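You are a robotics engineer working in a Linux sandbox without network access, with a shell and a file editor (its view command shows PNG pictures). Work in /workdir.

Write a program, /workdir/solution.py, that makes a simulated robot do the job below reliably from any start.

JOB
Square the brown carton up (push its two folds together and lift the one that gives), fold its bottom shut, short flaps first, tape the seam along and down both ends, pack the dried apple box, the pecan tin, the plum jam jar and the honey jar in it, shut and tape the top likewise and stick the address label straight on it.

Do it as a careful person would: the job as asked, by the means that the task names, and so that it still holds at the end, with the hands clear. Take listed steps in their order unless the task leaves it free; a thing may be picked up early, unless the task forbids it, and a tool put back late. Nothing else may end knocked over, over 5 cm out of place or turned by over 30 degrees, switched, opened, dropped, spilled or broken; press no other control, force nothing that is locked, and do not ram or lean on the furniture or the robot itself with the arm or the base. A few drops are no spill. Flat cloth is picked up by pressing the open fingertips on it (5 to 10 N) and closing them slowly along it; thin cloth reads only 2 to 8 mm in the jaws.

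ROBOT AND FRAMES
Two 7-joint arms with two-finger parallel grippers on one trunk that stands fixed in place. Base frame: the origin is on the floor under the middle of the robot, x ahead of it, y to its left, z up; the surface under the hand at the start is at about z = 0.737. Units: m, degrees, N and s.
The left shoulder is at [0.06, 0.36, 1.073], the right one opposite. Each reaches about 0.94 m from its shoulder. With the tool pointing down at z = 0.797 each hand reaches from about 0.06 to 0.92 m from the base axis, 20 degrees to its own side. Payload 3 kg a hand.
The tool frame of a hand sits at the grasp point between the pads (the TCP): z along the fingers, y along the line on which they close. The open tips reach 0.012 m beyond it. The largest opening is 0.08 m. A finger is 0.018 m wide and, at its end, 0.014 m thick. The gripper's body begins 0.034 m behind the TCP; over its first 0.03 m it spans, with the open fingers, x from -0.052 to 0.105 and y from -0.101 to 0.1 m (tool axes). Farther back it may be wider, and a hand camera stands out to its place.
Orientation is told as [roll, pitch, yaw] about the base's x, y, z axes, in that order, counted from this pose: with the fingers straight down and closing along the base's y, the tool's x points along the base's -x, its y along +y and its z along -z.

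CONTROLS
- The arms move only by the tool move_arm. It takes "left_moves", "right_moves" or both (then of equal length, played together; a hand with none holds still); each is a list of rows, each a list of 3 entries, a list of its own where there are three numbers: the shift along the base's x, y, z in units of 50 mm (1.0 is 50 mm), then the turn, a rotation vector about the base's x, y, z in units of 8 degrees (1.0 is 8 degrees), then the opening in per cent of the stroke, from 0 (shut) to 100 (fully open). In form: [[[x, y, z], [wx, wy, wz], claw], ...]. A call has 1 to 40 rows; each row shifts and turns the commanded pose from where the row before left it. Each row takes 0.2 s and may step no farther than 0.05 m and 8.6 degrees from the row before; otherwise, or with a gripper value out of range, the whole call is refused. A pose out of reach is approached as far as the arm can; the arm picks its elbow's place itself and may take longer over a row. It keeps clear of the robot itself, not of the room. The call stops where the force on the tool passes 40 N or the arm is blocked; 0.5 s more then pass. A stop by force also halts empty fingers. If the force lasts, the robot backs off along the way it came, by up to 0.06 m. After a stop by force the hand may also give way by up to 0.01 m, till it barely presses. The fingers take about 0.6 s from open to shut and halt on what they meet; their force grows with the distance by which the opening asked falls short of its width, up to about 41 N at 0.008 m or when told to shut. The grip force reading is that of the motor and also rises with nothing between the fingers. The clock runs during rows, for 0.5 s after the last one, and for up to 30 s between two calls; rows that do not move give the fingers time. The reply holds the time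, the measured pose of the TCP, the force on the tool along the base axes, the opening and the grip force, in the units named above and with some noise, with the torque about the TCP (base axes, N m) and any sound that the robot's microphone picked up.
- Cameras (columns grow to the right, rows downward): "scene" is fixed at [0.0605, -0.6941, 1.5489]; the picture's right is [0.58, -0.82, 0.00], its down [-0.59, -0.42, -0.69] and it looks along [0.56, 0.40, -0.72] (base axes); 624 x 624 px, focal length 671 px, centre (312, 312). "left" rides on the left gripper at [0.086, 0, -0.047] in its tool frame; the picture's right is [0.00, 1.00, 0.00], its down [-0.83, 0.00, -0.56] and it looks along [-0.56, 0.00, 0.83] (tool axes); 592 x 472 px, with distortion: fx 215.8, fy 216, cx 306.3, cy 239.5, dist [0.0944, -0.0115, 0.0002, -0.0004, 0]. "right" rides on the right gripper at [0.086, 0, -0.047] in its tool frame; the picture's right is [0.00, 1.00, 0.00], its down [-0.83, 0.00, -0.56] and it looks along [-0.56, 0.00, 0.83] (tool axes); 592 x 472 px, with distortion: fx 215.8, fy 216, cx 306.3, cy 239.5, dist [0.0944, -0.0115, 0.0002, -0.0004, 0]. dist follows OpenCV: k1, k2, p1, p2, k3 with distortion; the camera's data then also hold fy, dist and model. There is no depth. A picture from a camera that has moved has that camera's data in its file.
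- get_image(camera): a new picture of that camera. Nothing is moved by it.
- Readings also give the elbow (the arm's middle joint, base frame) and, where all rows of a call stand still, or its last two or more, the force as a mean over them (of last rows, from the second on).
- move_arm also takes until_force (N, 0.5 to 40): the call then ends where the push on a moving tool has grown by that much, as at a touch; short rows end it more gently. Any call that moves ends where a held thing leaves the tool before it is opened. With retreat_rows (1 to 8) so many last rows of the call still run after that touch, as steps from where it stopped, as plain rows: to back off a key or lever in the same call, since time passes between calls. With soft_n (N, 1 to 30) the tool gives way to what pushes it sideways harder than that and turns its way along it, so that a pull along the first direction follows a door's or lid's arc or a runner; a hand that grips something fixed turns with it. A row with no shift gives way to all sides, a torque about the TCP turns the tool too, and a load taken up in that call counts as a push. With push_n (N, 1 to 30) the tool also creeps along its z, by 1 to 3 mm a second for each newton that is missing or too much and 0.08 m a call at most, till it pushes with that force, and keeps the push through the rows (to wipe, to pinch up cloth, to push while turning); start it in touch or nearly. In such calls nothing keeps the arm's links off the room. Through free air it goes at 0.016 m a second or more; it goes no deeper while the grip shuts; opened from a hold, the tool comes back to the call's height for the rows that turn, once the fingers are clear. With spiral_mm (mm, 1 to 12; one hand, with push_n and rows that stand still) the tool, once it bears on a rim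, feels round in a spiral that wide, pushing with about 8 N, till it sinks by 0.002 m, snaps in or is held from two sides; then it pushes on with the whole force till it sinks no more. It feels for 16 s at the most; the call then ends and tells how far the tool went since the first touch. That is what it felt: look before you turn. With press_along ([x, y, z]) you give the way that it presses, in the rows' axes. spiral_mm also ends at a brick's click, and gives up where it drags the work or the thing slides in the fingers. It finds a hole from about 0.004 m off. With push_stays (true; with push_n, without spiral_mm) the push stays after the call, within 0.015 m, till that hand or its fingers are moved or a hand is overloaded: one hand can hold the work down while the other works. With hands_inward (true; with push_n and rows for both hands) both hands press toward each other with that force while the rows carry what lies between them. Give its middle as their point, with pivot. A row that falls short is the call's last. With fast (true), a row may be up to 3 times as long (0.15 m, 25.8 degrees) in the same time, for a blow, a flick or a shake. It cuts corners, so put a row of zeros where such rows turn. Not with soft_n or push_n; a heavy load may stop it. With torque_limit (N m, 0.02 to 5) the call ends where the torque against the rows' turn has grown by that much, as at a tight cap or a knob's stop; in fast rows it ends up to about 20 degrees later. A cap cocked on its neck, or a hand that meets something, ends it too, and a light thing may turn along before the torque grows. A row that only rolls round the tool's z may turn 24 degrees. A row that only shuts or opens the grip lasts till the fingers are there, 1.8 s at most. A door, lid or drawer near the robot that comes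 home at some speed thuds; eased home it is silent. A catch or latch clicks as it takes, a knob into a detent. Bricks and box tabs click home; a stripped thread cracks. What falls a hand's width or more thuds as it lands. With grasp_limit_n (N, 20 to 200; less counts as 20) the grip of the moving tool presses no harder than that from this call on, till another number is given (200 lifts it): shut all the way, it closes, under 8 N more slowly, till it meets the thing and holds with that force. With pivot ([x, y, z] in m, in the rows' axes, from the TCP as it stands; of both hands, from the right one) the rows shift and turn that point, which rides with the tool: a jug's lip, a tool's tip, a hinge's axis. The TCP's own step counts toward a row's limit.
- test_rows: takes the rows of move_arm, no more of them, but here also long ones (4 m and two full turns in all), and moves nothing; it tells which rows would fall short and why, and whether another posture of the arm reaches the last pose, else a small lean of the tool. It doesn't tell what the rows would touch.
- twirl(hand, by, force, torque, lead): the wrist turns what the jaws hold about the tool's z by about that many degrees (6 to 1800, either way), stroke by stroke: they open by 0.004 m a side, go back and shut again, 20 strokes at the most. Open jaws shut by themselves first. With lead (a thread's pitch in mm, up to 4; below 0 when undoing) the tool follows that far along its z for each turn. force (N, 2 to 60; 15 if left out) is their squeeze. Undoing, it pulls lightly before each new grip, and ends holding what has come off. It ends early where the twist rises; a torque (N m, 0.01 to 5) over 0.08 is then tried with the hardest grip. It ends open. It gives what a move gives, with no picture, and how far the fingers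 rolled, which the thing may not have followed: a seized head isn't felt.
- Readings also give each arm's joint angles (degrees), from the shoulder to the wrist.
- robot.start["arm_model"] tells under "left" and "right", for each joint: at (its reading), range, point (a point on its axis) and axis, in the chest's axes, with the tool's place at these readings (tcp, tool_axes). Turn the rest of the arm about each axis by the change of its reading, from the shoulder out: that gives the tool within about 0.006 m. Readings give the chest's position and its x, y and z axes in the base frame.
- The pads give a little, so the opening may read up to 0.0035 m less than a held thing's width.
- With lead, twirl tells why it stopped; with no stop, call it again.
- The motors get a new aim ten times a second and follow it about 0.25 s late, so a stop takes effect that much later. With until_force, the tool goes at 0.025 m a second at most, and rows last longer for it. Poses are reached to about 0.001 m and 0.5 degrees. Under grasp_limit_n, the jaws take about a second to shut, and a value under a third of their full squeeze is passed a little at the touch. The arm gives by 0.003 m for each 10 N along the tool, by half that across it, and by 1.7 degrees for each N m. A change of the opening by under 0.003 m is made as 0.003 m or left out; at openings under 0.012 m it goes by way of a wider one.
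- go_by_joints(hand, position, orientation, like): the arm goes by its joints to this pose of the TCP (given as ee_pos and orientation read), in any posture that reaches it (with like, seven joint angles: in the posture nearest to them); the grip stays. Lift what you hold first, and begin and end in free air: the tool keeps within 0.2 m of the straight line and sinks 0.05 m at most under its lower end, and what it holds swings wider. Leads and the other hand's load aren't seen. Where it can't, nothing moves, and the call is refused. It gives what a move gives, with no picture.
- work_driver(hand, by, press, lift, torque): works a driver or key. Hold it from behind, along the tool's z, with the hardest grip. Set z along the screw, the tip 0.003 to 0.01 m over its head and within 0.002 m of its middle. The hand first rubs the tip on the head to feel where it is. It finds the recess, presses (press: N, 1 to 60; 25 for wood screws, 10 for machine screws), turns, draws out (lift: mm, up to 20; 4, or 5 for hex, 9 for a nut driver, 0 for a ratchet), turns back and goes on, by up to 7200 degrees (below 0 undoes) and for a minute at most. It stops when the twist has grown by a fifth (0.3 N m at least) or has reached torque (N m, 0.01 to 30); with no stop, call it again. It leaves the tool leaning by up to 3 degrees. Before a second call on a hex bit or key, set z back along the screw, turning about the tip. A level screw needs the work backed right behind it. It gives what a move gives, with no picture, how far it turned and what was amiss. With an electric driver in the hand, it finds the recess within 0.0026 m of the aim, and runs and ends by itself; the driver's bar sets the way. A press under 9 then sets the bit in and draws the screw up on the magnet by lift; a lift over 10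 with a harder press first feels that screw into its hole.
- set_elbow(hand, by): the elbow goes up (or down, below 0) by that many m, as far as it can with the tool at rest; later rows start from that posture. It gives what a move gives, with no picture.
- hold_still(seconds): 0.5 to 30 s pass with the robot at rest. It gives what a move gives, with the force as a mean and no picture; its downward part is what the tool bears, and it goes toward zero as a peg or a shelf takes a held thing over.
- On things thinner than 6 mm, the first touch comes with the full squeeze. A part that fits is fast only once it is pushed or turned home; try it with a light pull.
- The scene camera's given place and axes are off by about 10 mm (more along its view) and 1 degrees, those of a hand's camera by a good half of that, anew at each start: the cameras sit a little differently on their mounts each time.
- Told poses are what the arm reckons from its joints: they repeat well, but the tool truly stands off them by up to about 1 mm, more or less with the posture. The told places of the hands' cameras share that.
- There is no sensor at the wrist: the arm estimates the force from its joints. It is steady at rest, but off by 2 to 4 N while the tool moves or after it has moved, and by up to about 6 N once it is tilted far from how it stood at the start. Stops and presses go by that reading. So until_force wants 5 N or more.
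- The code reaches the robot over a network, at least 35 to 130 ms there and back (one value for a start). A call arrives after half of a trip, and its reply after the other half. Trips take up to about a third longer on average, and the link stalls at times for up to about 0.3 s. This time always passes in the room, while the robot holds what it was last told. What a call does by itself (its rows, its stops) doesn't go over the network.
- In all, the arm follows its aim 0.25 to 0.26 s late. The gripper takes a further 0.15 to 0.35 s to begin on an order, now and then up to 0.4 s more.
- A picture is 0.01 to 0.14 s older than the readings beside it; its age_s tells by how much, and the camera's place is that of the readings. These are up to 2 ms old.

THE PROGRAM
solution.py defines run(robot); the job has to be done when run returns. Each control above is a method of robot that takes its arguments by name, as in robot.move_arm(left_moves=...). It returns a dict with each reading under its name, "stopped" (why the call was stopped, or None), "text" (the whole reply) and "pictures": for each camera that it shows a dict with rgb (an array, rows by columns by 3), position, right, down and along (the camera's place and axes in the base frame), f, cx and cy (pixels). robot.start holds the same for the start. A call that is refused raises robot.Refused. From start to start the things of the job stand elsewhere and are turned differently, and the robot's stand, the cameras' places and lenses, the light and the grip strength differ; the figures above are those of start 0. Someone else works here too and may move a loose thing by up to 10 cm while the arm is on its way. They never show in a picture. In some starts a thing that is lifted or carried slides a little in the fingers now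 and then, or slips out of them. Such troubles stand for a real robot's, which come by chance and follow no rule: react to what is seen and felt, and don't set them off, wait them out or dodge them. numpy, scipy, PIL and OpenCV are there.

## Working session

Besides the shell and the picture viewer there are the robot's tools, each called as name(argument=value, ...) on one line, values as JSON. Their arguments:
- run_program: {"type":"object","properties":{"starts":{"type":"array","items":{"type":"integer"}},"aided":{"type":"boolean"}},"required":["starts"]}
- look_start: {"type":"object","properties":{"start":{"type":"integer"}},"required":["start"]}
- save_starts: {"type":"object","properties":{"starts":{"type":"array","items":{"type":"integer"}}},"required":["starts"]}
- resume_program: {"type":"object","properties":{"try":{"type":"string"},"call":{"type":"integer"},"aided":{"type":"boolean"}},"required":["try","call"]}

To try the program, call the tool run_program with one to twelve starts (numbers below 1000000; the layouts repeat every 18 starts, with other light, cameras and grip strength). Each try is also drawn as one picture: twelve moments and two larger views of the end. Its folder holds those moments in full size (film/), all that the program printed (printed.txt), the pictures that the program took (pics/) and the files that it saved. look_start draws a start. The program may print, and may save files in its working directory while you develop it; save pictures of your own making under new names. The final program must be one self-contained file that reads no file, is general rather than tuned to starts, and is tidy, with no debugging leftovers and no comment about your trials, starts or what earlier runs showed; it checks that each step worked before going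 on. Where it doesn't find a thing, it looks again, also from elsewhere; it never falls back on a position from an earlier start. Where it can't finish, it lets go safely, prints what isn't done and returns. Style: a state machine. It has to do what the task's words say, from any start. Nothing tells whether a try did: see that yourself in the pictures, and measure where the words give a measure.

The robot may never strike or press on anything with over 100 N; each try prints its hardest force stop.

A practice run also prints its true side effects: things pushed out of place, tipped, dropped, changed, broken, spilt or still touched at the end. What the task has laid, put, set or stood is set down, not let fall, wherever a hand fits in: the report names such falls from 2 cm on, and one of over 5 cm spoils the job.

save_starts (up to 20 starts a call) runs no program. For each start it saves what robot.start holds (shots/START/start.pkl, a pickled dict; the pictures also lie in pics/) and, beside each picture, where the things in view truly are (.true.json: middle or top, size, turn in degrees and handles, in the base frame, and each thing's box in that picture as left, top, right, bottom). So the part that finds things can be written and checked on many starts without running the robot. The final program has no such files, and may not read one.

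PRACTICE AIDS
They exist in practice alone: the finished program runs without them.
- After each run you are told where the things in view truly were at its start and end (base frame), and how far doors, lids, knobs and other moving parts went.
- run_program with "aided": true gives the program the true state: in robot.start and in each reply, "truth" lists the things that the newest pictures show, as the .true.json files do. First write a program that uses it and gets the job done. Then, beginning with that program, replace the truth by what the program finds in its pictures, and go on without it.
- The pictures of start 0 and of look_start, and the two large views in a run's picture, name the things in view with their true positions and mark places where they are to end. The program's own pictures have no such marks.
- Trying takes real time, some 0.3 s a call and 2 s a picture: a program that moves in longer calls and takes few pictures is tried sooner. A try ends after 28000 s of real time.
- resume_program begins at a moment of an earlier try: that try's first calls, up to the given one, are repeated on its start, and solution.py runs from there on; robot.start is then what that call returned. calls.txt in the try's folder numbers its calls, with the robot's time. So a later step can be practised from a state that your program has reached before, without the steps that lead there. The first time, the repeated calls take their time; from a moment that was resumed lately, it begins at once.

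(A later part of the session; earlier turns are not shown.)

run_program(starts=[2012,2013,2014,2015,2016,2017,2018,2019,2020,2021,2022,2023])

```text
start 2012: the program ran to its end; ended at 1753 s after 818 calls; force stops 0; side effects: none; picture: runs/086_start2012/film.png
truly, at the start (base frame, m): brown carton middle [0.48, -0.347, 0.737], turned -83.0 degrees; dried apple box middle [0.462, 0.089, 0.752], turned -113.0 degrees; brown carton inside top [0.436, -0.353, 0.824], turned -83.0 degrees; pecan tin middle [0.577, -0.002, 0.75], turned 118.0 degrees; plum jam jar middle [0.489, -0.14, 0.764], turned -73.0 degrees; honey jar middle [0.435, -0.057, 0.764], turned -179.0 degrees; address label middle [0.701, -0.041, 0.81], turned -99.0 degrees; brown carton left bottom flap middle [0.386, -0.323, 0.744], turned to 0.0 degrees (shut 90.0, open 0.0); brown carton left wall middle [0.476, -0.312, 0.744], turned to 2.0 degrees (shut 90.0, open 0.0); brown carton front bottom flap middle [0.387, -0.358, 0.737], turned to 0.0 degrees (shut 90.0, open 0.0); brown carton left top flap middle [0.565, -0.301, 0.744], turned to 0.0 degrees (shut 90.0, open 0.0); brown carton front top flap middle [0.573, -0.336, 0.737], turned to 0.0 degrees (shut 90.0, open 0.0); brown carton back bottom flap middle [0.407, -0.527, 0.747], turned to 0.0 degrees (shut 90.0, open 0.0); brown carton back wall middle [0.5, -0.516, 0.747], turned to 178.0 degrees (shut 90.0, open 0.0); label feeder middle [0.727, -0.045, 0.773], turned -99.0 degrees; brown carton back top flap middle [0.594, -0.504, 0.747], turned to 0.0 degrees (shut 90.0, open 0.0)
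truly, at the end (base frame, m): brown carton middle [0.505, -0.472, 0.787], turned -178.0 degrees; address label middle [0.701, -0.041, 0.81], turned -99.0 degrees; brown carton front top flap middle [0.504, -0.429, 0.838], turned to 90.2 degrees (shut 90.0, open 0.0); brown carton right top flap middle [0.421, -0.386, 0.834], turned to 90.0 degrees (shut 90.0, open 0.0); brown carton right wall middle [0.377, -0.389, 0.787], turned to 87.8 degrees (shut 90.0, open 0.0); red tape gun middle [0.588, -0.705, 0.764], turned -1.0 degrees; brown carton back top flap middle [0.495, -0.342, 0.838], turned to 90.3 degrees (shut 90.0, open 0.0); brown carton left top flap middle [0.578, -0.384, 0.834], turned to 90.0 degrees (shut 90.0, open 0.0)
truly, parts that move: brown carton left bottom flap turns from 90 (shut) to 0 (open) degrees: 0 at the start, 0 to 147.6 on the way, 89.7 at the end; brown carton left wall turns from 90 (shut) to 0 (open) degrees: 2 at the start, 2 to 135 on the way, 87.8 at the end; brown carton front bottom flap turns from 90 (shut) to 0 (open) degrees: 0 at the start, -0.1 to 90.3 on the way, 90 at the end; brown carton left top flap turns from 90 (shut) to 0 (open) degrees: 0 at the start, -0.4 to 133.5 on the way, 90 at the end; brown carton front top flap turns from 90 (shut) to 0 (open) degrees: 0 at the start, -85.2 to 90.3 on the way, 90.2 at the end; brown carton back bottom flap turns from 90 (shut) to 0 (open) degrees: 0 at the start, 0 to 90.3 on the way, 90 at the end; brown carton back wall turns from 90 (shut) to 0 (open) degrees: 178 at the start, 45 to 178 on the way, 92.2 at the end; brown carton back top flap turns from 90 (shut) to 0 (open) degrees: 0 at the start, -5.7 to 90.3 on the way, 90.3 at the end
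Trying to tape the bottom: stopped in row 29 (right hand): the held thing left the tool; the commanded pose is now the measured one
Trying to pack the goods: stopped in row 3 (right hand): the held thing left the tool; the commanded pose is now the measured one
Trying to tape the top: stopped in row 12 (right hand): the held thing left the tool; the commanded pose is now the measured one
Trying to tape the top: the fingers do not get round the tape gun
Trying to tape the top: the fingers do not get round the tape gun
Trying to tape the top: stopped in row 6 (right hand): the held thing left the tool; the commanded pose is now the measured one
Trying to tape the top: the fingers do not get round the tape gun
Trying to tape the top: the fingers do not get round the tape gun
Not done: tape the top; lay the label on; press the label down

start 2013: the program ran to its end; ended at 1920 s after 934 calls; force stops 0; side effects: none; picture: runs/086_start2013/film.png
truly, at the start (base frame, m): brown carton middle [0.733, -0.28, 0.746], turned -114.0 degrees; dried apple box middle [0.571, 0.111, 0.761], turned -20.0 degrees; brown carton inside top [0.692, -0.261, 0.833], turned -114.0 degrees; pecan tin middle [0.714, 0.053, 0.759], turned -134.0 degrees; plum jam jar middle [0.881, -0.159, 0.773], turned -37.0 degrees; honey jar middle [0.576, -0.004, 0.773], turned -103.0 degrees; address label middle [0.837, 0.005, 0.819], turned -79.0 degrees; brown carton back bottom flap middle [0.577, -0.396, 0.756], turned to 0.0 degrees (shut 90.0, open 0.0); brown carton right bottom flap middle [0.566, -0.429, 0.749], turned to -0.0 degrees (shut 90.0, open 0.0); brown carton back wall middle [0.662, -0.434, 0.756], turned to 178.0 degrees (shut 90.0, open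 0.0); brown carton right wall middle [0.648, -0.467, 0.749], turned to 2.0 degrees (shut 90.0, open 0.0); brown carton front bottom flap middle [0.647, -0.241, 0.746], turned to 0.0 degrees (shut 90.0, open 0.0); brown carton left bottom flap middle [0.665, -0.21, 0.753], turned to 0.0 degrees (shut 90.0, open 0.0); brown carton back top flap middle [0.748, -0.473, 0.756], turned to 0.0 degrees (shut 90.0, open 0.0); brown carton left wall middle [0.747, -0.248, 0.753], turned to 2.0 degrees (shut 90.0, open 0.0); brown carton right top flap middle [0.73, -0.503, 0.749], turned to -0.0 degrees (shut 90.0, open 0.0)
truly, at the end (base frame, m): brown carton middle [0.592, -0.353, 0.797], turned 167.0 degrees; address label middle [0.837, 0.005, 0.819], turned -79.0 degrees
truly, parts that move: brown carton back bottom flap turns from 90 (shut) to 0 (open) degrees: 0 at the start, 0 to 90.3 on the way, 90 at the end; brown carton right bottom flap turns from 90 (shut) to 0 (open) degrees: -0 at the start, -0 to 145.4 on the way, 89.7 at the end; brown carton back wall turns from 90 (shut) to 0 (open) degrees: 178 at the start, 45 to 178 on the way, 92.2 at the end; brown carton right wall turns from 90 (shut) to 0 (open) degrees: 2 at the start, 2 to 135 on the way, 87.8 at the end; brown carton front bottom flap turns from 90 (shut) to 0 (open) degrees: 0 at the start, -0.3 to 90.3 on the way, 90 at the end; brown carton left bottom flap turns from 90 (shut) to 0 (open) degrees: 0 at the start, 0 to 145.7 on the way, 89.7 at the end; brown carton back top flap turns from 90 (shut) to 0 (open) degrees: 0 at the start, -6.1 to 90.3 on the way, 90.3 at the end; brown carton left wall turns from 90 (shut) to 0 (open) degrees: 2 at the start, 2 to 135 on the way, 87.8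 at the end
Trying to tape the top: the right hand did not get where it was sent
Trying to tape the top: the right hand did not get where it was sent
Trying to tape the top: the right hand did not get where it was sent
Trying to tape the top: the right hand did not get where it was sent
Trying to tape the top: the right hand did not get where it was sent
Trying to tape the top: the right hand did not get where it was sent
Trying to tape the top: the right hand did not get where it was sent
Trying to tape the top: the right hand did not get where it was sent
Not done: tape the top; lay the label on; press the label down

start 2014: the program ran to its end; ended at 1356 s after 667 calls; force stops 0; side effects: none; picture: runs/086_start2014/film.png
truly, at the start (base frame, m): brown carton middle [0.607, -0.217, 0.741], turned -70.0 degrees; dried apple box middle [0.575, 0.148, 0.757], turned 30.0 degrees; brown carton inside top [0.565, -0.233, 0.828], turned -70.0 degrees; pecan tin middle [0.703, 0.102, 0.755], turned 88.0 degrees; plum jam jar middle [0.614, 0.01, 0.768], turned -107.0 degrees; honey jar middle [0.524, 0.019, 0.768], turned 70.0 degrees; address label middle [0.843, 0.006, 0.815], turned -93.0 degrees; brown carton back bottom flap middle [0.577, -0.409, 0.751], turned to 0.0 degrees (shut 90.0, open 0.0); brown carton back wall middle [0.665, -0.377, 0.751], turned to 178.0 degrees (shut 90.0, open 0.0); brown carton right bottom flap middle [0.593, -0.441, 0.744], turned to -0.0 degrees (shut 90.0, open 0.0); brown carton right wall middle [0.677, -0.41, 0.744], turned to 2.0 degrees (shut 90.0, open 0.0); brown carton front bottom flap middle [0.518, -0.25, 0.741], turned to 0.0 degrees (shut 90.0, open 0.0); brown carton back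 top flap middle [0.753, -0.344, 0.751], turned to 0.0 degrees (shut 90.0, open 0.0); brown carton left bottom flap middle [0.51, -0.215, 0.748], turned to 0.0 degrees (shut 90.0, open 0.0); brown carton left wall middle [0.594, -0.184, 0.748], turned to 2.0 degrees (shut 90.0, open 0.0); brown carton right top flap middle [0.762, -0.378, 0.744], turned to -0.0 degrees (shut 90.0, open 0.0)
truly, at the end (base frame, m): brown carton middle [0.599, -0.261, 0.792], turned 176.0 degrees; address label middle [0.609, -0.131, 0.844], turned -94.0 degrees; red tape gun middle [0.614, -0.612, 0.769], turned 17.0 degrees
truly, parts that move: brown carton back bottom flap turns from 90 (shut) to 0 (open) degrees: 0 at the start, 0 to 90.3 on the way, 90 at the end; brown carton back wall turns from 90 (shut) to 0 (open) degrees: 178 at the start, 45 to 178 on the way, 92.2 at the end; brown carton right bottom flap turns from 90 (shut) to 0 (open) degrees: -0 at the start, -0 to 144.8 on the way, 89.7 at the end; brown carton right wall turns from 90 (shut) to 0 (open) degrees: 2 at the start, 2 to 135 on the way, 87.8 at the end; brown carton front bottom flap turns from 90 (shut) to 0 (open) degrees: 0 at the start, 0 to 90.3 on the way, 90 at the end; brown carton back top flap turns from 90 (shut) to 0 (open) degrees: 0 at the start, -5.4 to 90.3 on the way, 90.2 at the end; brown carton left bottom flap turns from 90 (shut) to 0 (open) degrees: 0 at the start, 0 to 147.6 on the way, 89.7 at the end; brown carton left wall turns from 90 (shut) to 0 (open) degrees: 2 at the start, 2 to 135 on the way, 87.8 at the end
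Trying to make room for the carton: stopped in row 4 (left hand): the held thing left the tool; the commanded pose is now the measured one
Trying to pack the goods: stopped in row 3 (right hand): the held thing left the tool; the commanded pose is now the measured one
Trying to tape the top: stopped in row 5 (right hand): the held thing left the tool; the commanded pose is now the measured one
The carton is packed, taped and labelled.

start 2015: the program ran to its end; ended at 1225 s after 600 calls; force stops 0; side effects: none; picture: runs/086_start2015/film.png
truly, at the start (base frame, m): brown carton middle [0.495, -0.173, 0.735], turned -94.0 degrees; dried apple box middle [0.4, 0.125, 0.751], turned -91.0 degrees; brown carton inside top [0.451, -0.17, 0.822], turned -94.0 degrees; pecan tin middle [0.503, 0.152, 0.749], turned -2.0 degrees; plum jam jar middle [0.503, 0.235, 0.762], turned -37.0 degrees; honey jar middle [0.397, 0.006, 0.762], turned 71.0 degrees; address label middle [0.616, 0.051, 0.809], turned -90.0 degrees; brown carton back top flap middle [0.578, -0.348, 0.745], turned to 0.0 degrees (shut 90.0, open 0.0); brown carton back wall middle [0.484, -0.342, 0.745], turned to 178.0 degrees (shut 90.0, open 0.0); brown carton right top flap middle [0.572, -0.383, 0.738], turned to -0.0 degrees (shut 90.0, open 0.0); brown carton right wall middle [0.482, -0.378, 0.738], turned to 2.0 degrees (shut 90.0, open 0.0); brown carton front top flap middle [0.589, -0.179, 0.735], turned to 0.0 degrees (shut 90.0, open 0.0); label feeder middle [0.642, 0.051, 0.771], turned -90.0 degrees; brown carton left top flap middle [0.587, -0.144, 0.742], turned to 0.0 degrees (shut 90.0, open 0.0); brown carton back bottom flap middle [0.39,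 -0.336, 0.745], turned to 0.0 degrees (shut 90.0, open 0.0); brown carton left wall middle [0.497, -0.138, 0.742], turned to 2.0 degrees (shut 90.0, open 0.0)
truly, at the end (base frame, m): brown carton middle [0.553, -0.336, 0.786], turned -175.0 degrees; address label middle [0.541, -0.209, 0.839], turned -85.0 degrees; red tape gun middle [0.548, -0.615, 0.763], turned 22.0 degrees; strainer hopper middle [0.613, 0.565, 0.77], turned -91.0 degrees
truly, parts that move: brown carton back top flap turns from 90 (shut) to 0 (open) degrees: 0 at the start, -5.8 to 90.3 on the way, 90.2 at the end; brown carton back wall turns from 90 (shut) to 0 (open) degrees: 178 at the start, 45 to 178 on the way, 92.2 at the end; brown carton right top flap turns from 90 (shut) to 0 (open) degrees: -0 at the start, -0.3 to 133 on the way, 90 at the end; brown carton right wall turns from 90 (shut) to 0 (open) degrees: 2 at the start, 2 to 135 on the way, 87.8 at the end; brown carton front top flap turns from 90 (shut) to 0 (open) degrees: 0 at the start, -85.4 to 90.3 on the way, 90.2 at the end; brown carton left top flap turns from 90 (shut) to 0 (open) degrees: 0 at the start, -0.5 to 132.5 on the way, 90 at the end; brown carton back bottom flap turns from 90 (shut) to 0 (open) degrees: 0 at the start, 0 to 90.3 on the way, 90 at the end; brown carton left wall turns from 90 (shut) to 0 (open) degrees: 2 at the start, 2 to 135 on the way, 87.8 at the end
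Trying to tape the top: stopped in row 5 (right hand): the held thing left the tool; the commanded pose is now the measured one
The carton is packed, taped and labelled.

start 2016: the program ran to its end; ended at 1246 s after 629 calls; force stops 0; side effects: none; picture: runs/086_start2016/film.png
truly, at the start (base frame, m): brown carton middle [0.626, -0.223, 0.743], turned -100.0 degrees; dried apple box middle [0.572, 0.027, 0.758], turned -103.0 degrees; brown carton inside top [0.582, -0.215, 0.83], turned -100.0 degrees; pecan tin middle [0.679, 0.162, 0.756], turned -87.0 degrees; plum jam jar middle [0.661, 0.063, 0.77], turned 106.0 degrees; honey jar middle [0.492, 0.071, 0.77], turned 81.0 degrees; address label middle [0.788, 0.063, 0.816], turned -72.0 degrees; brown carton back bottom flap middle [0.503, -0.374, 0.753], turned to 0.0 degrees (shut 90.0, open 0.0); brown carton back wall middle [0.596, -0.39, 0.753], turned to 178.0 degrees (shut 90.0, open 0.0); brown carton right bottom flap middle [0.501, -0.409, 0.746], turned to -0.0 degrees (shut 90.0, open 0.0); brown carton right wall middle [0.59, -0.425, 0.746], turned to 2.0 degrees (shut 90.0, open 0.0); brown carton front bottom flap middle [0.533, -0.207, 0.743], turned to 0.0 degrees (shut 90.0, open 0.0); brown carton left bottom flap middle [0.543, -0.173, 0.75], turned to 0.0 degrees (shut 90.0, open 0.0); brown carton left wall middle [0.632, -0.189, 0.75], turned to 2.0 degrees (shut 90.0, open 0.0); brown carton back top flap middle [0.688, -0.407, 0.753], turned to 0.0 degrees (shut 90.0, open 0.0); brown carton right top flap middle [0.678, -0.441, 0.746], turned to -0.0 degrees (shut 90.0, open 0.0)
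truly, at the end (base frame, m): brown carton middle [0.573, -0.274, 0.794], turned -174.0 degrees; address label middle [0.558, -0.147, 0.846], turned -84.0 degrees; red tape gun middle [0.584, -0.608, 0.77], turned -16.0 degrees
truly, parts that move: brown carton back bottom flap turns from 90 (shut) to 0 (open) degrees: 0 at the start, 0 to 90.3 on the way, 90 at the end; brown carton back wall turns from 90 (shut) to 0 (open) degrees: 178 at the start, 45 to 178 on the way, 92.2 at the end; brown carton right bottom flap turns from 90 (shut) to 0 (open) degrees: -0 at the start, -0 to 144.9 on the way, 89.7 at the end; brown carton right wall turns from 90 (shut) to 0 (open) degrees: 2 at the start, 2 to 135 on the way, 87.8 at the end; brown carton front bottom flap turns from 90 (shut) to 0 (open) degrees: 0 at the start, 0 to 90.3 on the way, 90 at the end; brown carton left bottom flap turns from 90 (shut) to 0 (open) degrees: 0 at the start, 0 to 147.4 on the way, 89.7 at the end; brown carton left wall turns from 90 (shut) to 0 (open) degrees: 2 at the start, 2 to 135 on the way, 87.8 at the end; brown carton back top flap turns from 90 (shut) to 0 (open) degrees: 0 at the start, -5.6 to 90.3 on the way, 90.2 at the end
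Trying to tape the bottom: stopped in row 4 (right hand): the held thing left the tool; the commanded pose is now the measured one
Trying to pack the goods: stopped in row 1 (left hand): the held thing left the tool; the commanded pose is now the measured one
The carton is packed, taped and labelled.

start 2017: the program ran to its end; ended at 1245 s after 616 calls; force stops 0; side effects: none; picture: runs/086_start2017/film.png
truly, at the start (base frame, m): brown carton middle [0.588, -0.268, 0.741], turned -81.0 degrees; dried apple box middle [0.553, 0.027, 0.756], turned -87.0 degrees; brown carton inside top [0.544, -0.275, 0.827], turned -81.0 degrees; pecan tin middle [0.668, 0.029, 0.754], turned -162.0 degrees; plum jam jar middle [0.579, -0.08, 0.767], turned 87.0 degrees; honey jar middle [0.465, -0.135, 0.767], turned -51.0 degrees; address label middle [0.849, -0.068, 0.814], turned -77.0 degrees; brown carton back bottom flap middle [0.521, -0.45, 0.75], turned to 0.0 degrees (shut 90.0, open 0.0); brown carton right bottom flap middle [0.53, -0.484, 0.744], turned to -0.0 degrees (shut 90.0, open 0.0); brown carton front bottom flap middle [0.495, -0.282, 0.741], turned to 0.0 degrees (shut 90.0, open 0.0); brown carton back wall middle [0.614, -0.436, 0.75], turned to 178.0 degrees (shut 90.0, open 0.0); brown carton left bottom flap middle [0.493, -0.247, 0.748], turned to 0.0 degrees (shut 90.0, open 0.0); brown carton right wall middle [0.619, -0.471, 0.744], turned to 2.0 degrees (shut 90.0, open 0.0); brown carton left wall middle [0.582, -0.233, 0.748], turned to 2.0 degrees (shut 90.0, open 0.0); brown carton back top flap middle [0.706, -0.422, 0.75], turned to 0.0 degrees (shut 90.0, open 0.0); brown carton right top flap middle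 [0.708, -0.457, 0.744], turned to -0.0 degrees (shut 90.0, open 0.0)
truly, at the end (base frame, m): brown carton middle [0.582, -0.368, 0.791], turned 177.0 degrees; address label middle [0.589, -0.24, 0.844], turned -92.0 degrees
truly, parts that move: brown carton back bottom flap turns from 90 (shut) to 0 (open) degrees: 0 at the start, 0 to 90.3 on the way, 90 at the end; brown carton right bottom flap turns from 90 (shut) to 0 (open) degrees: -0 at the start, -0 to 146.2 on the way, 89.7 at the end; brown carton front bottom flap turns from 90 (shut) to 0 (open) degrees: 0 at the start, 0 to 90.3 on the way, 90 at the end; brown carton back wall turns from 90 (shut) to 0 (open) degrees: 178 at the start, 45 to 178 on the way, 92 at the end; brown carton left bottom flap turns from 90 (shut) to 0 (open) degrees: 0 at the start, 0 to 147.3 on the way, 89.7 at the end; brown carton right wall turns from 90 (shut) to 0 (open) degrees: 2 at the start, 2 to 135 on the way, 88 at the end; brown carton left wall turns from 90 (shut) to 0 (open) degrees: 2 at the start, 2 to 135 on the way, 88 at the end; brown carton back top flap turns from 90 (shut) to 0 (open) degrees: 0 at the start, -5.4 to 90.3 on the way, 90.2 at the end
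Trying to pack the goods: stopped in row 17 (right hand): the held thing left the tool; the commanded pose is now the measured one
The carton is packed, taped and labelled.

start 2018: the program ran to its end; ended at 1240 s after 620 calls; force stops 1, the hardest at 40 N; side effects: none; picture: runs/086_start2018/film.png
truly, at the start (base frame, m): brown carton middle [0.654, -0.03, 0.735], turned -98.0 degrees; dried apple box middle [0.476, 0.25, 0.75], turned -70.0 degrees; brown carton inside top [0.61, -0.024, 0.821], turned -98.0 degrees; pecan tin middle [0.639, 0.345, 0.748], turned -26.0 degrees; plum jam jar middle [0.6, 0.172, 0.761], turned 115.0 degrees; honey jar middle [0.462, 0.143, 0.761], turned -80.0 degrees; address label middle [0.701, 0.204, 0.808], turned -95.0 degrees; brown carton back bottom flap middle [0.538, -0.186, 0.745], turned to 0.0 degrees (shut 90.0, open 0.0); brown carton back wall middle [0.631, -0.198, 0.745], turned to 178.0 degrees (shut 90.0, open 0.0); brown carton front bottom flap middle [0.561, -0.017, 0.735], turned to 0.0 degrees (shut 90.0, open 0.0); brown carton left bottom flap middle [0.57, 0.017, 0.742], turned to 0.0 degrees (shut 90.0, open 0.0); label feeder middle [0.727, 0.201, 0.77], turned -95.0 degrees; brown carton left wall middle [0.659, 0.005, 0.742], turned to 2.0 degrees (shut 90.0, open 0.0); brown carton back top flap middle [0.724, -0.211, 0.745], turned to 0.0 degrees (shut 90.0, open 0.0); brown carton front top flap middle [0.747, -0.043, 0.735], turned to 0.0 degrees (shut 90.0, open 0.0); brown carton left top flap middle [0.748, -0.008, 0.742], turned to 0.0 degrees (shut 90.0, open 0.0)
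truly, at the end (base frame, m): brown carton middle [0.559, -0.245, 0.785], turned -168.0 degrees; address label middle [0.531, -0.118, 0.838], turned -79.0 degrees
truly, parts that move: brown carton back bottom flap turns from 90 (shut) to 0 (open) degrees: 0 at the start, 0 to 90.3 on the way, 90 at the end; brown carton back wall turns from 90 (shut) to 0 (open) degrees: 178 at the start, 45 to 178 on the way, 92.2 at the end; brown carton front bottom flap turns from 90 (shut) to 0 (open) degrees: 0 at the start, -0.2 to 90.3 on the way, 90 at the end; brown carton left bottom flap turns from 90 (shut) to 0 (open) degrees: 0 at the start, -0.1 to 146.6 on the way, 89.7 at the end; brown carton left wall turns from 90 (shut) to 0 (open) degrees: 2 at the start, 2 to 135 on the way, 87.8 at the end; brown carton back top flap turns from 90 (shut) to 0 (open) degrees: 0 at the start, -5.6 to 90.3 on the way, 90.2 at the end; brown carton front top flap turns from 90 (shut) to 0 (open) degrees: 0 at the start, -85.3 to 90.3 on the way, 90.2 at the end; brown carton left top flap turns from 90 (shut) to 0 (open) degrees: 0 at the start, -0.2 to 134.6 on the way, 90 at the end
Trying to square the carton up: stopped in row 6 (left hand): the force on the tool passed its limit at 40 N (the readings are from after the stop); the commanded pose is now the measured one
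The carton is packed, taped and labelled.

start 2019: the program ran to its end; ended at 1169 s after 587 calls; force stops 0; side effects: none; picture: runs/086_start2019/film.png
truly, at the start (base frame, m): brown carton middle [0.637, -0.069, 0.75], turned -83.0 degrees; dried apple box middle [0.53, 0.323, 0.766], turned 49.0 degrees; brown carton inside top [0.593, -0.075, 0.837], turned -83.0 degrees; pecan tin middle [0.662, 0.188, 0.764], turned 19.0 degrees; plum jam jar middle [0.627, 0.27, 0.777], turned 92.0 degrees; honey jar middle [0.555, 0.163, 0.777], turned 120.0 degrees; address label middle [0.788, 0.193, 0.824], turned -109.0 degrees; brown carton back wall middle [0.659, -0.238, 0.76], turned to 178.0 degrees (shut 90.0, open 0.0); brown carton back bottom flap middle [0.565, -0.25, 0.76], turned to 0.0 degrees (shut 90.0, open 0.0); brown carton right wall middle [0.663, -0.273, 0.753], turned to 2.0 degrees (shut 90.0, open 0.0); brown carton right bottom flap middle [0.574, -0.284, 0.753], turned to -0.0 degrees (shut 90.0, open 0.0); brown carton back top flap middle [0.752, -0.226, 0.76], turned to 0.0 degrees (shut 90.0, open 0.0); brown carton front bottom flap middle [0.544, -0.081, 0.75], turned to 0.0 degrees (shut 90.0, open 0.0); brown carton left wall middle [0.633, -0.034, 0.757], turned to 2.0 degrees (shut 90.0, open 0.0); brown carton left bottom flap middle [0.543, -0.046, 0.757], turned to 0.0 degrees (shut 90.0, open 0.0); brown carton front top flap middle [0.73, -0.057, 0.75], turned to 0.0 degrees (shut 90.0, open 0.0)
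truly, at the end (base frame, m): brown carton middle [0.61, -0.31, 0.801], turned 176.0 degrees; address label middle [0.62, -0.181, 0.854], turned -94.0 degrees
truly, parts that move: brown carton back wall turns from 90 (shut) to 0 (open) degrees: 178 at the start, 45 to 178 on the way, 92.3 at the end; brown carton back bottom flap turns from 90 (shut) to 0 (open) degrees: 0 at the start, 0 to 90.3 on the way, 90 at the end; brown carton right wall turns from 90 (shut) to 0 (open) degrees: 2 at the start, 2 to 135 on the way, 87.7 at the end; brown carton right bottom flap turns from 90 (shut) to 0 (open) degrees: -0 at the start, -0 to 145.5 on the way, 89.7 at the end; brown carton back top flap turns from 90 (shut) to 0 (open) degrees: 0 at the start, -5.9 to 90.3 on the way, 90.2 at the end; brown carton front bottom flap turns from 90 (shut) to 0 (open) degrees: 0 at the start, 0 to 90.3 on the way, 90 at the end; brown carton left wall turns from 90 (shut) to 0 (open) degrees: 2 at the start, 2 to 135 on the way, 87.7 at the end; brown carton left bottom flap turns from 90 (shut) to 0 (open) degrees: 0 at the start, 0 to 145.1 on the way, 89.7 at the end
The carton is packed, taped and labelled.

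start 2020: the program ran to its end; ended at 1236 s after 620 calls; force stops 0; side effects: none; picture: runs/086_start2020/film.png
truly, at the start (base frame, m): brown carton middle [0.693, -0.065, 0.75], turned -73.0 degrees; dried apple box middle [0.564, 0.147, 0.765], turned -101.0 degrees; brown carton inside top [0.651, -0.078, 0.837], turned -73.0 degrees; pecan tin middle [0.559, 0.279, 0.763], turned -96.0 degrees; plum jam jar middle [0.5, 0.03, 0.777], turned -50.0 degrees; honey jar middle [0.708, 0.142, 0.777], turned 117.0 degrees; address label middle [0.712, 0.28, 0.823], turned -99.0 degrees; brown carton back bottom flap middle [0.653, -0.255, 0.76], turned to 0.0 degrees (shut 90.0, open 0.0); brown carton front bottom flap middle [0.604, -0.093, 0.75], turned to 0.0 degrees (shut 90.0, open 0.0); brown carton left bottom flap middle [0.597, -0.058, 0.757], turned to 0.0 degrees (shut 90.0, open 0.0); brown carton right bottom flap middle [0.667, -0.288, 0.753], turned to -0.0 degrees (shut 90.0, open 0.0); label feeder middle [0.737, 0.276, 0.786], turned -99.0 degrees; brown carton back wall middle [0.743, -0.228, 0.76], turned to 178.0 degrees (shut 90.0, open 0.0); brown carton left wall middle [0.683, -0.032, 0.757], turned to 2.0 degrees (shut 90.0, open 0.0); brown carton right wall middle [0.753, -0.262, 0.753], turned to 2.0 degrees (shut 90.0, open 0.0); brown carton left top flap middle [0.769, -0.005, 0.757], turned to 0.0 degrees (shut 90.0, open 0.0)
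truly, at the end (base frame, m): brown carton middle [0.615, -0.323, 0.801], turned 166.0 degrees; address label middle [0.643, -0.195, 0.853], turned -103.0 degrees
truly, parts that move: brown carton back bottom flap turns from 90 (shut) to 0 (open) degrees: 0 at the start, 0 to 90.3 on the way, 90 at the end; brown carton front bottom flap turns from 90 (shut) to 0 (open) degrees: 0 at the start, -0.3 to 90.3 on the way, 90 at the end; brown carton left bottom flap turns from 90 (shut) to 0 (open) degrees: 0 at the start, -0.1 to 145.4 on the way, 89.7 at the end; brown carton right bottom flap turns from 90 (shut) to 0 (open) degrees: -0 at the start, -0 to 143.9 on the way, 89.7 at the end; brown carton back wall turns from 90 (shut) to 0 (open) degrees: 178 at the start, 45 to 178 on the way, 92.1 at the end; brown carton left wall turns from 90 (shut) to 0 (open) degrees: 2 at the start, 2 to 135 on the way, 87.9 at the end; brown carton right wall turns from 90 (shut) to 0 (open) degrees: 2 at the start, 2 to 135 on the way, 87.9 at the end; brown carton left top flap turns from 90 (shut) to 0 (open) degrees: 0 at the start, -0.4 to 131.8 on the way, 90 at the end
The carton is packed, taped and labelled.

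start 2021: the program ran to its end; ended at 1232 s after 640 calls; force stops 1, the hardest at 40 N; side effects: none; picture: runs/086_start2021/film.png
truly, at the start (base frame, m): brown carton middle [0.622, -0.127, 0.747], turned -90.0 degrees; dried apple box middle [0.473, 0.182, 0.762], turned -56.0 degrees; brown carton inside top [0.578, -0.126, 0.834], turned -90.0 degrees; pecan tin middle [0.586, 0.22, 0.76], turned -176.0 degrees; plum jam jar middle [0.572, 0.139, 0.774], turned -98.0 degrees; honey jar middle [0.476, 0.031, 0.774], turned -84.0 degrees; address label middle [0.713, 0.138, 0.821], turned -90.0 degrees; brown carton back wall middle [0.621, -0.297, 0.757], turned to 178.0 degrees (shut 90.0, open 0.0); brown carton left wall middle [0.622, -0.092, 0.754], turned to 2.0 degrees (shut 90.0, open 0.0); brown carton back top flap middle [0.715, -0.297, 0.757], turned to 0.0 degrees (shut 90.0, open 0.0); brown carton back bottom flap middle [0.527, -0.296, 0.757], turned to 0.0 degrees (shut 90.0, open 0.0); brown carton right wall middle [0.621, -0.332, 0.75], turned to 2.0 degrees (shut 90.0, open 0.0); brown carton front top flap middle [0.716, -0.127, 0.747], turned to 0.0 degrees (shut 90.0, open 0.0); brown carton front bottom flap middle [0.528, -0.126, 0.747], turned to 0.0 degrees (shut 90.0, open 0.0); brown carton left top flap middle [0.712, -0.092, 0.754], turned to 0.0 degrees (shut 90.0, open 0.0); brown carton left bottom flap middle [0.532, -0.091, 0.754], turned to 0.0 degrees (shut 90.0, open 0.0)
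truly, at the end (base frame, m): brown carton middle [0.566, -0.205, 0.798], turned -169.0 degrees; address label middle [0.539, -0.077, 0.85], turned -78.0 degrees; red tape gun middle [0.629, -0.545, 0.774], turned 10.0 degrees
truly, parts that move: brown carton back wall turns from 90 (shut) to 0 (open) degrees: 178 at the start, 45 to 178 on the way, 92.1 at the end; brown carton left wall turns from 90 (shut) to 0 (open) degrees: 2 at the start, 2 to 135 on the way, 87.9 at the end; brown carton back top flap turns from 90 (shut) to 0 (open) degrees: 0 at the start, -5.4 to 90.3 on the way, 90.2 at the end; brown carton back bottom flap turns from 90 (shut) to 0 (open) degrees: 0 at the start, 0 to 90.3 on the way, 90 at the end; brown carton right wall turns from 90 (shut) to 0 (open) degrees: 2 at the start, 2 to 135 on the way, 87.9 at the end; brown carton front top flap turns from 90 (shut) to 0 (open) degrees: 0 at the start, -86 to 90.3 on the way, 90.2 at the end; brown carton front bottom flap turns from 90 (shut) to 0 (open) degrees: 0 at the start, -0.2 to 90.3 on the way, 90 at the end; brown carton left top flap turns from 90 (shut) to 0 (open) degrees: 0 at the start, -0.5 to 134.1 on the way, 90 at the end
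Trying to square the carton up: stopped in row 3 (right hand): the force on the tool passed its limit at 40 N (the readings are from after the stop); the commanded pose is now the measured one
The carton is packed, taped and labelled.

start 2022: the program ran to its end; ended at 507 s after 246 calls; force stops 0; side effects: none; picture: runs/086_start2022/film.png
truly, at the start (base frame, m): brown carton middle [0.454, -0.181, 0.737], turned -70.0 degrees; dried apple box middle [0.344, 0.191, 0.752], turned -89.0 degrees; brown carton inside top [0.412, -0.197, 0.824], turned -70.0 degrees; pecan tin middle [0.448, 0.237, 0.75], turned -69.0 degrees; plum jam jar middle [0.493, 0.058, 0.764], turned -89.0 degrees; honey jar middle [0.394, 0.026, 0.764], turned -93.0 degrees; address label middle [0.597, 0.122, 0.81], turned -79.0 degrees; label feeder middle [0.623, 0.127, 0.773], turned -79.0 degrees; brown carton left wall middle [0.442, -0.148, 0.744], turned to 2.0 degrees (shut 90.0, open 0.0); brown carton left top flap middle [0.526, -0.117, 0.744], turned to 0.0 degrees (shut 90.0, open 0.0); brown carton front top flap middle [0.542, -0.149, 0.737], turned to 0.0 degrees (shut 90.0, open 0.0); brown carton back wall middle [0.513, -0.341, 0.747], turned to 178.0 degrees (shut 90.0, open 0.0); brown carton left bottom flap middle [0.357, -0.179, 0.744], turned to 0.0 degrees (shut 90.0, open 0.0); brown carton back top flap middle [0.601, -0.308, 0.747], turned to 0.0 degrees (shut 90.0, open 0.0); brown carton front bottom flap middle [0.366, -0.214, 0.737], turned to 0.0 degrees (shut 90.0, open 0.0); brown carton back bottom flap middle [0.425, -0.373, 0.747], turned to 0.0 degrees (shut 90.0, open 0.0)
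truly, at the end (base frame, m): brown carton middle [0.441, -0.18, 0.737], turned -75.0 degrees; dried apple box middle [0.344, 0.191, 0.752], turned -89.0 degrees; brown carton inside top [0.398, -0.191, 0.824], turned -75.0 degrees; pecan tin middle [0.448, 0.237, 0.75], turned -69.0 degrees; plum jam jar middle [0.66, 0.281, 0.764], turned -134.0 degrees; honey jar middle [0.56, 0.261, 0.764], turned -92.0 degrees; address label middle [0.597, 0.122, 0.81], turned -79.0 degrees; strainer hopper middle [0.548, 0.595, 0.771], turned -85.0 degrees; red tape gun middle [0.602, -0.577, 0.764], turned 22.0 degrees; brown carton right bottom flap middle [0.408, -0.401, 0.74], turned to -0.0 degrees (shut 90.0, open 0.0); brown carton back bottom flap middle [0.395, -0.368, 0.747], turned to 0.0 degrees (shut 90.0, open 0.0)
truly, parts that move: brown carton left wall turns from 90 (shut) to 0 (open) degrees: 2 at the start, 2 to 2 on the way, 2 at the end; brown carton left top flap turns from 90 (shut) to 0 (open) degrees: 0 at the start, 0 to 0 on the way, 0 at the end; brown carton front top flap turns from 90 (shut) to 0 (open) degrees: 0 at the start, 0 to 0 on the way, 0 at the end; brown carton back wall turns from 90 (shut) to 0 (open) degrees: 178 at the start, 178 to 178 on the way, 178 at the end; brown carton left bottom flap turns from 90 (shut) to 0 (open) degrees: 0 at the start, 0 to 0 on the way, 0 at the end; brown carton back top flap turns from 90 (shut) to 0 (open) degrees: 0 at the start, 0 to 0 on the way, 0 at the end; brown carton front bottom flap turns from 90 (shut) to 0 (open) degrees: 0 at the start, 0 to 0 on the way, 0 at the end; brown carton back bottom flap turns from 90 (shut) to 0 (open) degrees: 0 at the start, 0 to 0 on the way, 0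 at the end
Not done: make room for the carton; square the carton up; stand it bottom up; fold the bottom's short flaps; turn it for taping; fold the bottom's long flaps; tape the bottom; turn it upright; open it for packing; pack the goods; see that they are all in; fold the top's short flaps; fold the top's long flaps; tape the top; lay the label on; press the label down

start 2023: the program ran to its end; ended at 1235 s after 612 calls; force stops 0; side effects: none; picture: runs/086_start2023/film.png
truly, at the start (base frame, m): brown carton middle [0.65, -0.17, 0.75], turned -122.0 degrees; dried apple box middle [0.461, 0.055, 0.765], turned -97.0 degrees; brown carton inside top [0.612, -0.146, 0.837], turned -122.0 degrees; pecan tin middle [0.513, 0.206, 0.763], turned 119.0 degrees; plum jam jar middle [0.414, 0.244, 0.777], turned 98.0 degrees; honey jar middle [0.452, -0.094, 0.777], turned -88.0 degrees; address label middle [0.697, 0.105, 0.823], turned -69.0 degrees; brown carton back wall middle [0.561, -0.314, 0.76], turned to 178.0 degrees (shut 90.0, open 0.0); brown carton right wall middle [0.542, -0.344, 0.753], turned to 2.0 degrees (shut 90.0, open 0.0); brown carton back bottom flap middle [0.481, -0.265, 0.76], turned to 0.0 degrees (shut 90.0, open 0.0); brown carton back top flap middle [0.641, -0.364, 0.76], turned to 0.0 degrees (shut 90.0, open 0.0); brown carton right bottom flap middle [0.466, -0.297, 0.753], turned to -0.0 degrees (shut 90.0, open 0.0); brown carton right top flap middle [0.619, -0.391, 0.753], turned to -0.0 degrees (shut 90.0, open 0.0); brown carton front bottom flap middle [0.571, -0.12, 0.75], turned to 0.0 degrees (shut 90.0, open 0.0); brown carton front top flap middle [0.73, -0.219, 0.75], turned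 to 0.0 degrees (shut 90.0, open 0.0); brown carton left wall middle [0.669, -0.14, 0.757], turned to 2.0 degrees (shut 90.0, open 0.0)
truly, at the end (base frame, m): brown carton middle [0.556, -0.213, 0.801], turned -166.0 degrees; address label middle [0.525, -0.087, 0.853], turned -76.0 degrees; strainer hopper middle [0.62, 0.583, 0.784], turned -87.0 degrees; red tape gun middle [0.637, -0.546, 0.777], turned 24.0 degrees
truly, parts that move: brown carton back wall turns from 90 (shut) to 0 (open) degrees: 178 at the start, 45 to 178 on the way, 92.2 at the end; brown carton right wall turns from 90 (shut) to 0 (open) degrees: 2 at the start, 2 to 135 on the way, 87.8 at the end; brown carton back bottom flap turns from 90 (shut) to 0 (open) degrees: 0 at the start, 0 to 90.3 on the way, 90 at the end; brown carton back top flap turns from 90 (shut) to 0 (open) degrees: 0 at the start, -5 to 90.3 on the way, 90.2 at the end; brown carton right bottom flap turns from 90 (shut) to 0 (open) degrees: -0 at the start, -0 to 145.9 on the way, 89.7 at the end; brown carton right top flap turns from 90 (shut) to 0 (open) degrees: -0 at the start, -0.2 to 132.9 on the way, 90 at the end; brown carton front bottom flap turns from 90 (shut) to 0 (open) degrees: 0 at the start, 0 to 90.3 on the way, 90 at the end; brown carton front top flap turns from 90 (shut) to 0 (open) degrees: 0 at the start, -85.7 to 90.3 on the way, 90.2 at the end
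The carton is packed, taped and labelled.
```

```bash
cd /workdir && cat tools/pics.py; tail -150 runs/086_start2012/calls.txt | awk '{printf "%s:%s:%s ", $1,$2,substr($4,1,4)}'; echo; ls runs/086_start2012/pics | tail -5; ls runs/086_start2012/film
```

```text
"""pics.py RUNDIR cols scale n n a-b ... : sheet of a run's pictures"""
import sys,glob,cv2,numpy as np
F={}
for f in sorted(glob.glob('/workdir/runs/%s/pics/*.png'%sys.argv[1])): F.setdefault(int(f.split('/')[-1].split('_')[0]),f)
cols,scale=int(sys.argv[2]),float(sys.argv[3]); ns=[]
for a in sys.argv[4:]:
    if '-' in a[1:]: lo,hi=map(int,a.split('-')); ns+=[n for n in F if lo<=n<=hi]
    else: ns.append(int(a) if int(a)>=0 else list(F)[int(a)])
ims=[cv2.putText(cv2.imread(F[n]),F[n].split('/')[-1][:5],(5,35),0,1.2,(0,255,255),3) for n in ns]; ims+=[ims[0]*0]*(-len(ims)%cols)
m=np.vstack([np.hstack(ims[i:i+cols]) for i in range(0,len(ims),cols)])
cv2.imwrite('/workdir/view/m.png',cv2.resize(m,None,fx=scale,fy=scale,interpolation=cv2.INTER_AREA))
669:1428.6:get_ 670:1434.7:move 671:1434.8:get_ 672:1442.3:move 673:1442.4:get_ 674:1447.1:move 675:1447.2:get_ 676:1449.2:move 677:1451.3:move 678:1452.5:move 679:1454.1:move 680:1454.2:get_ 681:1456.2:move 682:1458.2:move 683:1459.4:move 684:1461.0:move 685:1461.1:get_ 686:1463.2:move 687:1465.2:move 688:1466.4:move 689:1468.0:move 690:1468.1:get_ 691:1470.2:move 692:1472.2:move 693:1473.4:move 694:1475.2:move 695:1475.3:get_ 696:1477.6:move 697:1479.6:move 698:1480.8:move 699:1482.0:move 700:1484.5:move 701:1490.5:move 702:1490.6:get_ 703:1490.8:get_ 704:1496.2:move 705:1498.8:move 706:1498.9:get_ 707:1505.0:move 708:1505.0:get_ 709:1512.5:move 710:1512.6:get_ 711:1517.1:move 712:1517.2:get_ 713:1518.9:move 714:1519.0:get_ 715:1521.1:move 716:1523.1:move 717:1524.2:move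 718:1525.8:move 719:1525.9:get_ 720:1528.2:move 721:1530.2:move 722:1531.5:move 723:1533.0:move 724:1533.2:get_ 725:1535.4:move 726:1537.5:move 727:1538.7:move 728:1540.3:move 729:1540.4:get_ 730:1544.7:move 731:1544.8:get_ 732:1549.5:move 733:1552.5:move 734:1553.9:move 735:1555.1:move 736:1564.1:move 737:1568.1:move 738:1572.1:move 739:1574.1:move 740:1575.5:move 741:1576.9:move 742:1578.7:move 743:1585.3:move 744:1588.7:move 745:1590.3:move 746:1592.5:move 747:1593.7:move 748:1594.6:set_ 749:1603.2:move 750:1604.7:set_ 751:1614.5:move 752:1619.5:move 753:1621.5:move 754:1623.7:move 755:1624.7:move 756:1630.3:move 757:1630.4:get_ 758:1630.5:get_ 759:1635.9:move 760:1638.5:move 761:1638.6:get_ 762:1644.7:move 763:1644.8:get_ 764:1651.8:move 765:1651.9:get_ 766:1654.7:move 767:1654.8:get_ 768:1656.8:move 769:1659.8:move 770:1661.2:move 771:1662.4:move 772:1669.3:move 773:1674.5:move 774:1674.6:get_ 775:1677.1:move 776:1677.2:get_ 777:1679.9:move 778:1681.9:move 779:1682.7:move 780:1683.5:move 781:1684.3:move 782:1685.1:move 783:1685.9:move 784:1688.1:move 785:1688.9:move 786:1690.1:move 787:1690.9:move 788:1692.5:move 789:1695.0:move 790:1696.7:move 791:1698.7:move 792:1699.8:move 793:1701.2:move 794:1707.2:move 795:1709.4:move 796:1710.2:move 797:1711.0:move 798:1711.8:move 799:1716.6:move 800:1719.6:move 801:1720.6:move 802:1721.4:move 803:1722.2:move 804:1723.8:move 805:1724.7:move 806:1725.5:move 807:1726.3:move 808:1727.1:move 809:1730.5:move 810:1731.5:move 811:1737.1:move 812:1743.5:move 813:1745.3:move 814:1746.7:move 815:1747.7:move 816:1748.9:move 817:1751.5:move 818:1752.6:go_b 
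829_right.png
837_left.json
837_left.png
839_left.json
839_left.png
00_0s.png
01_52s.png
02_97s.png
03_165s.png
04_272s.png
05_435s.png
06_606s.png
07_830s.png
08_1032s.png
09_1278s.png
10_1496s.png
11_1753s.png
```

View /workdir/runs/086_start2012/film.png

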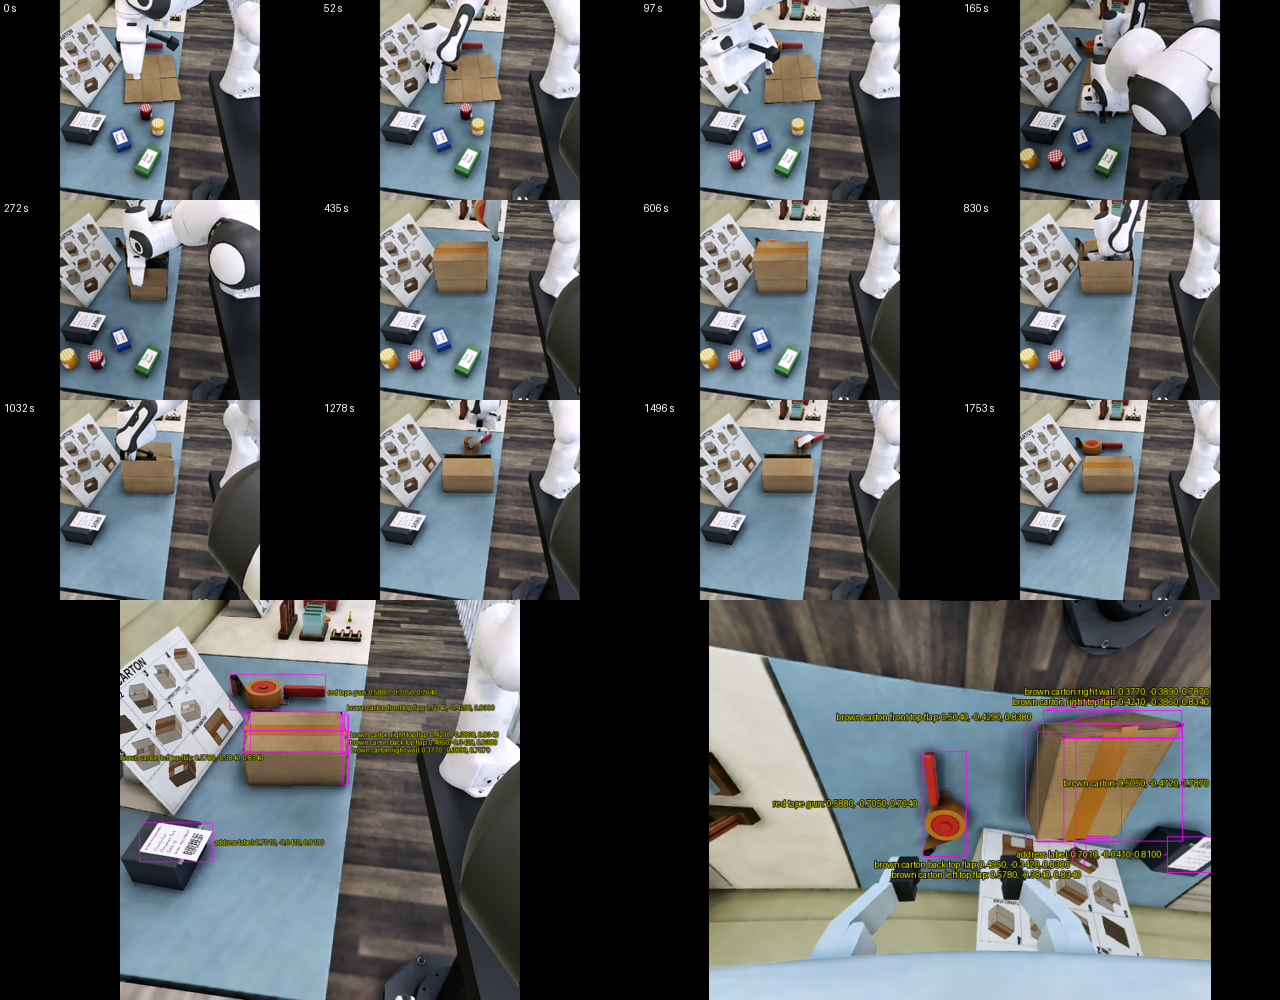

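```bash
cd /workdir && sed -n 575,670p runs/086_start2012/calls.txt | awk '{printf "%s:%s:%s ", $1,$2,substr($4,1,1)}'; echo; ls runs/086_start2012/pics | grep png | tail -62 | tr '\n' ' ' | sed 's/.png//g; s/_right/r/g; s/_left/l/g'
```

```text
575:1247.7:m 576:1247.8:g 577:1249.6:m 578:1251.6:m 579:1252.8:m 580:1254.6:m 581:1254.7:g 582:1256.7:m 583:1258.8:m 584:1260.0:m 585:1261.6:m 586:1261.7:g 587:1263.8:m 588:1265.8:m 589:1267.0:m 590:1268.4:m 591:1268.5:g 592:1270.5:m 593:1272.7:m 594:1273.8:m 595:1275.5:m 596:1275.5:g 597:1277.6:m 598:1279.7:m 599:1280.9:m 600:1282.1:m 601:1284.9:m 602:1290.6:m 603:1290.7:g 604:1290.8:g 605:1296.2:m 606:1298.8:m 607:1298.9:g 608:1305.0:m 609:1305.1:g 610:1312.4:m 611:1312.5:g 612:1317.0:m 613:1317.1:g 614:1319.2:m 615:1321.2:m 616:1322.4:m 617:1324.0:m 618:1324.1:g 619:1329.3:m 620:1329.4:g 621:1334.3:m 622:1337.3:m 623:1338.7:m 624:1340.3:m 625:1342.4:m 626:1343.6:m 627:1344.6:m 628:1346.2:m 629:1349.0:m 630:1354.7:m 631:1354.9:g 632:1355.1:g 633:1360.5:m 634:1363.1:m 635:1363.2:g 636:1369.3:m 637:1369.4:g 638:1377.1:m 639:1377.2:g 640:1382.1:m 641:1382.2:g 642:1384.5:m 643:1386.5:m 644:1387.7:m 645:1389.3:m 646:1389.4:g 647:1391.7:m 648:1393.7:m 649:1394.8:m 650:1396.4:m 651:1396.5:g 652:1398.6:m 653:1400.6:m 654:1401.8:m 655:1403.4:m 656:1403.5:g 657:1405.5:m 658:1407.6:m 659:1408.8:m 660:1410.3:m 661:1410.4:g 662:1412.1:m 663:1414.9:m 664:1420.3:m 665:1420.3:g 666:1420.5:g 667:1425.9:m 668:1428.5:m 669:1428.6:g 670:1434.7:m 
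595r 600r 605r 610r 615r 623l 624r 627r 629r 631r 633r 638r 643r 648r 653r 661l 662r 665r 667r 669r 671r 676r 678r 690l 691r 694r 696r 698r 700r 705r 710r 715r 720r 725l 726r 729r 731r 733r 735r 740r 745r 750r 755r 762l 763r 767r 769r 771r 773r 775r 780r 785r 790r 792r 819l 820r 823r 825r 827r 829r 837l 839l 
```

```bash
cd /workdir && python3 tools/pics.py 086_start2012 4 0.6 595 600 615 633 638 648 653 671 676 678 700 705
```

```text
(no output)
```

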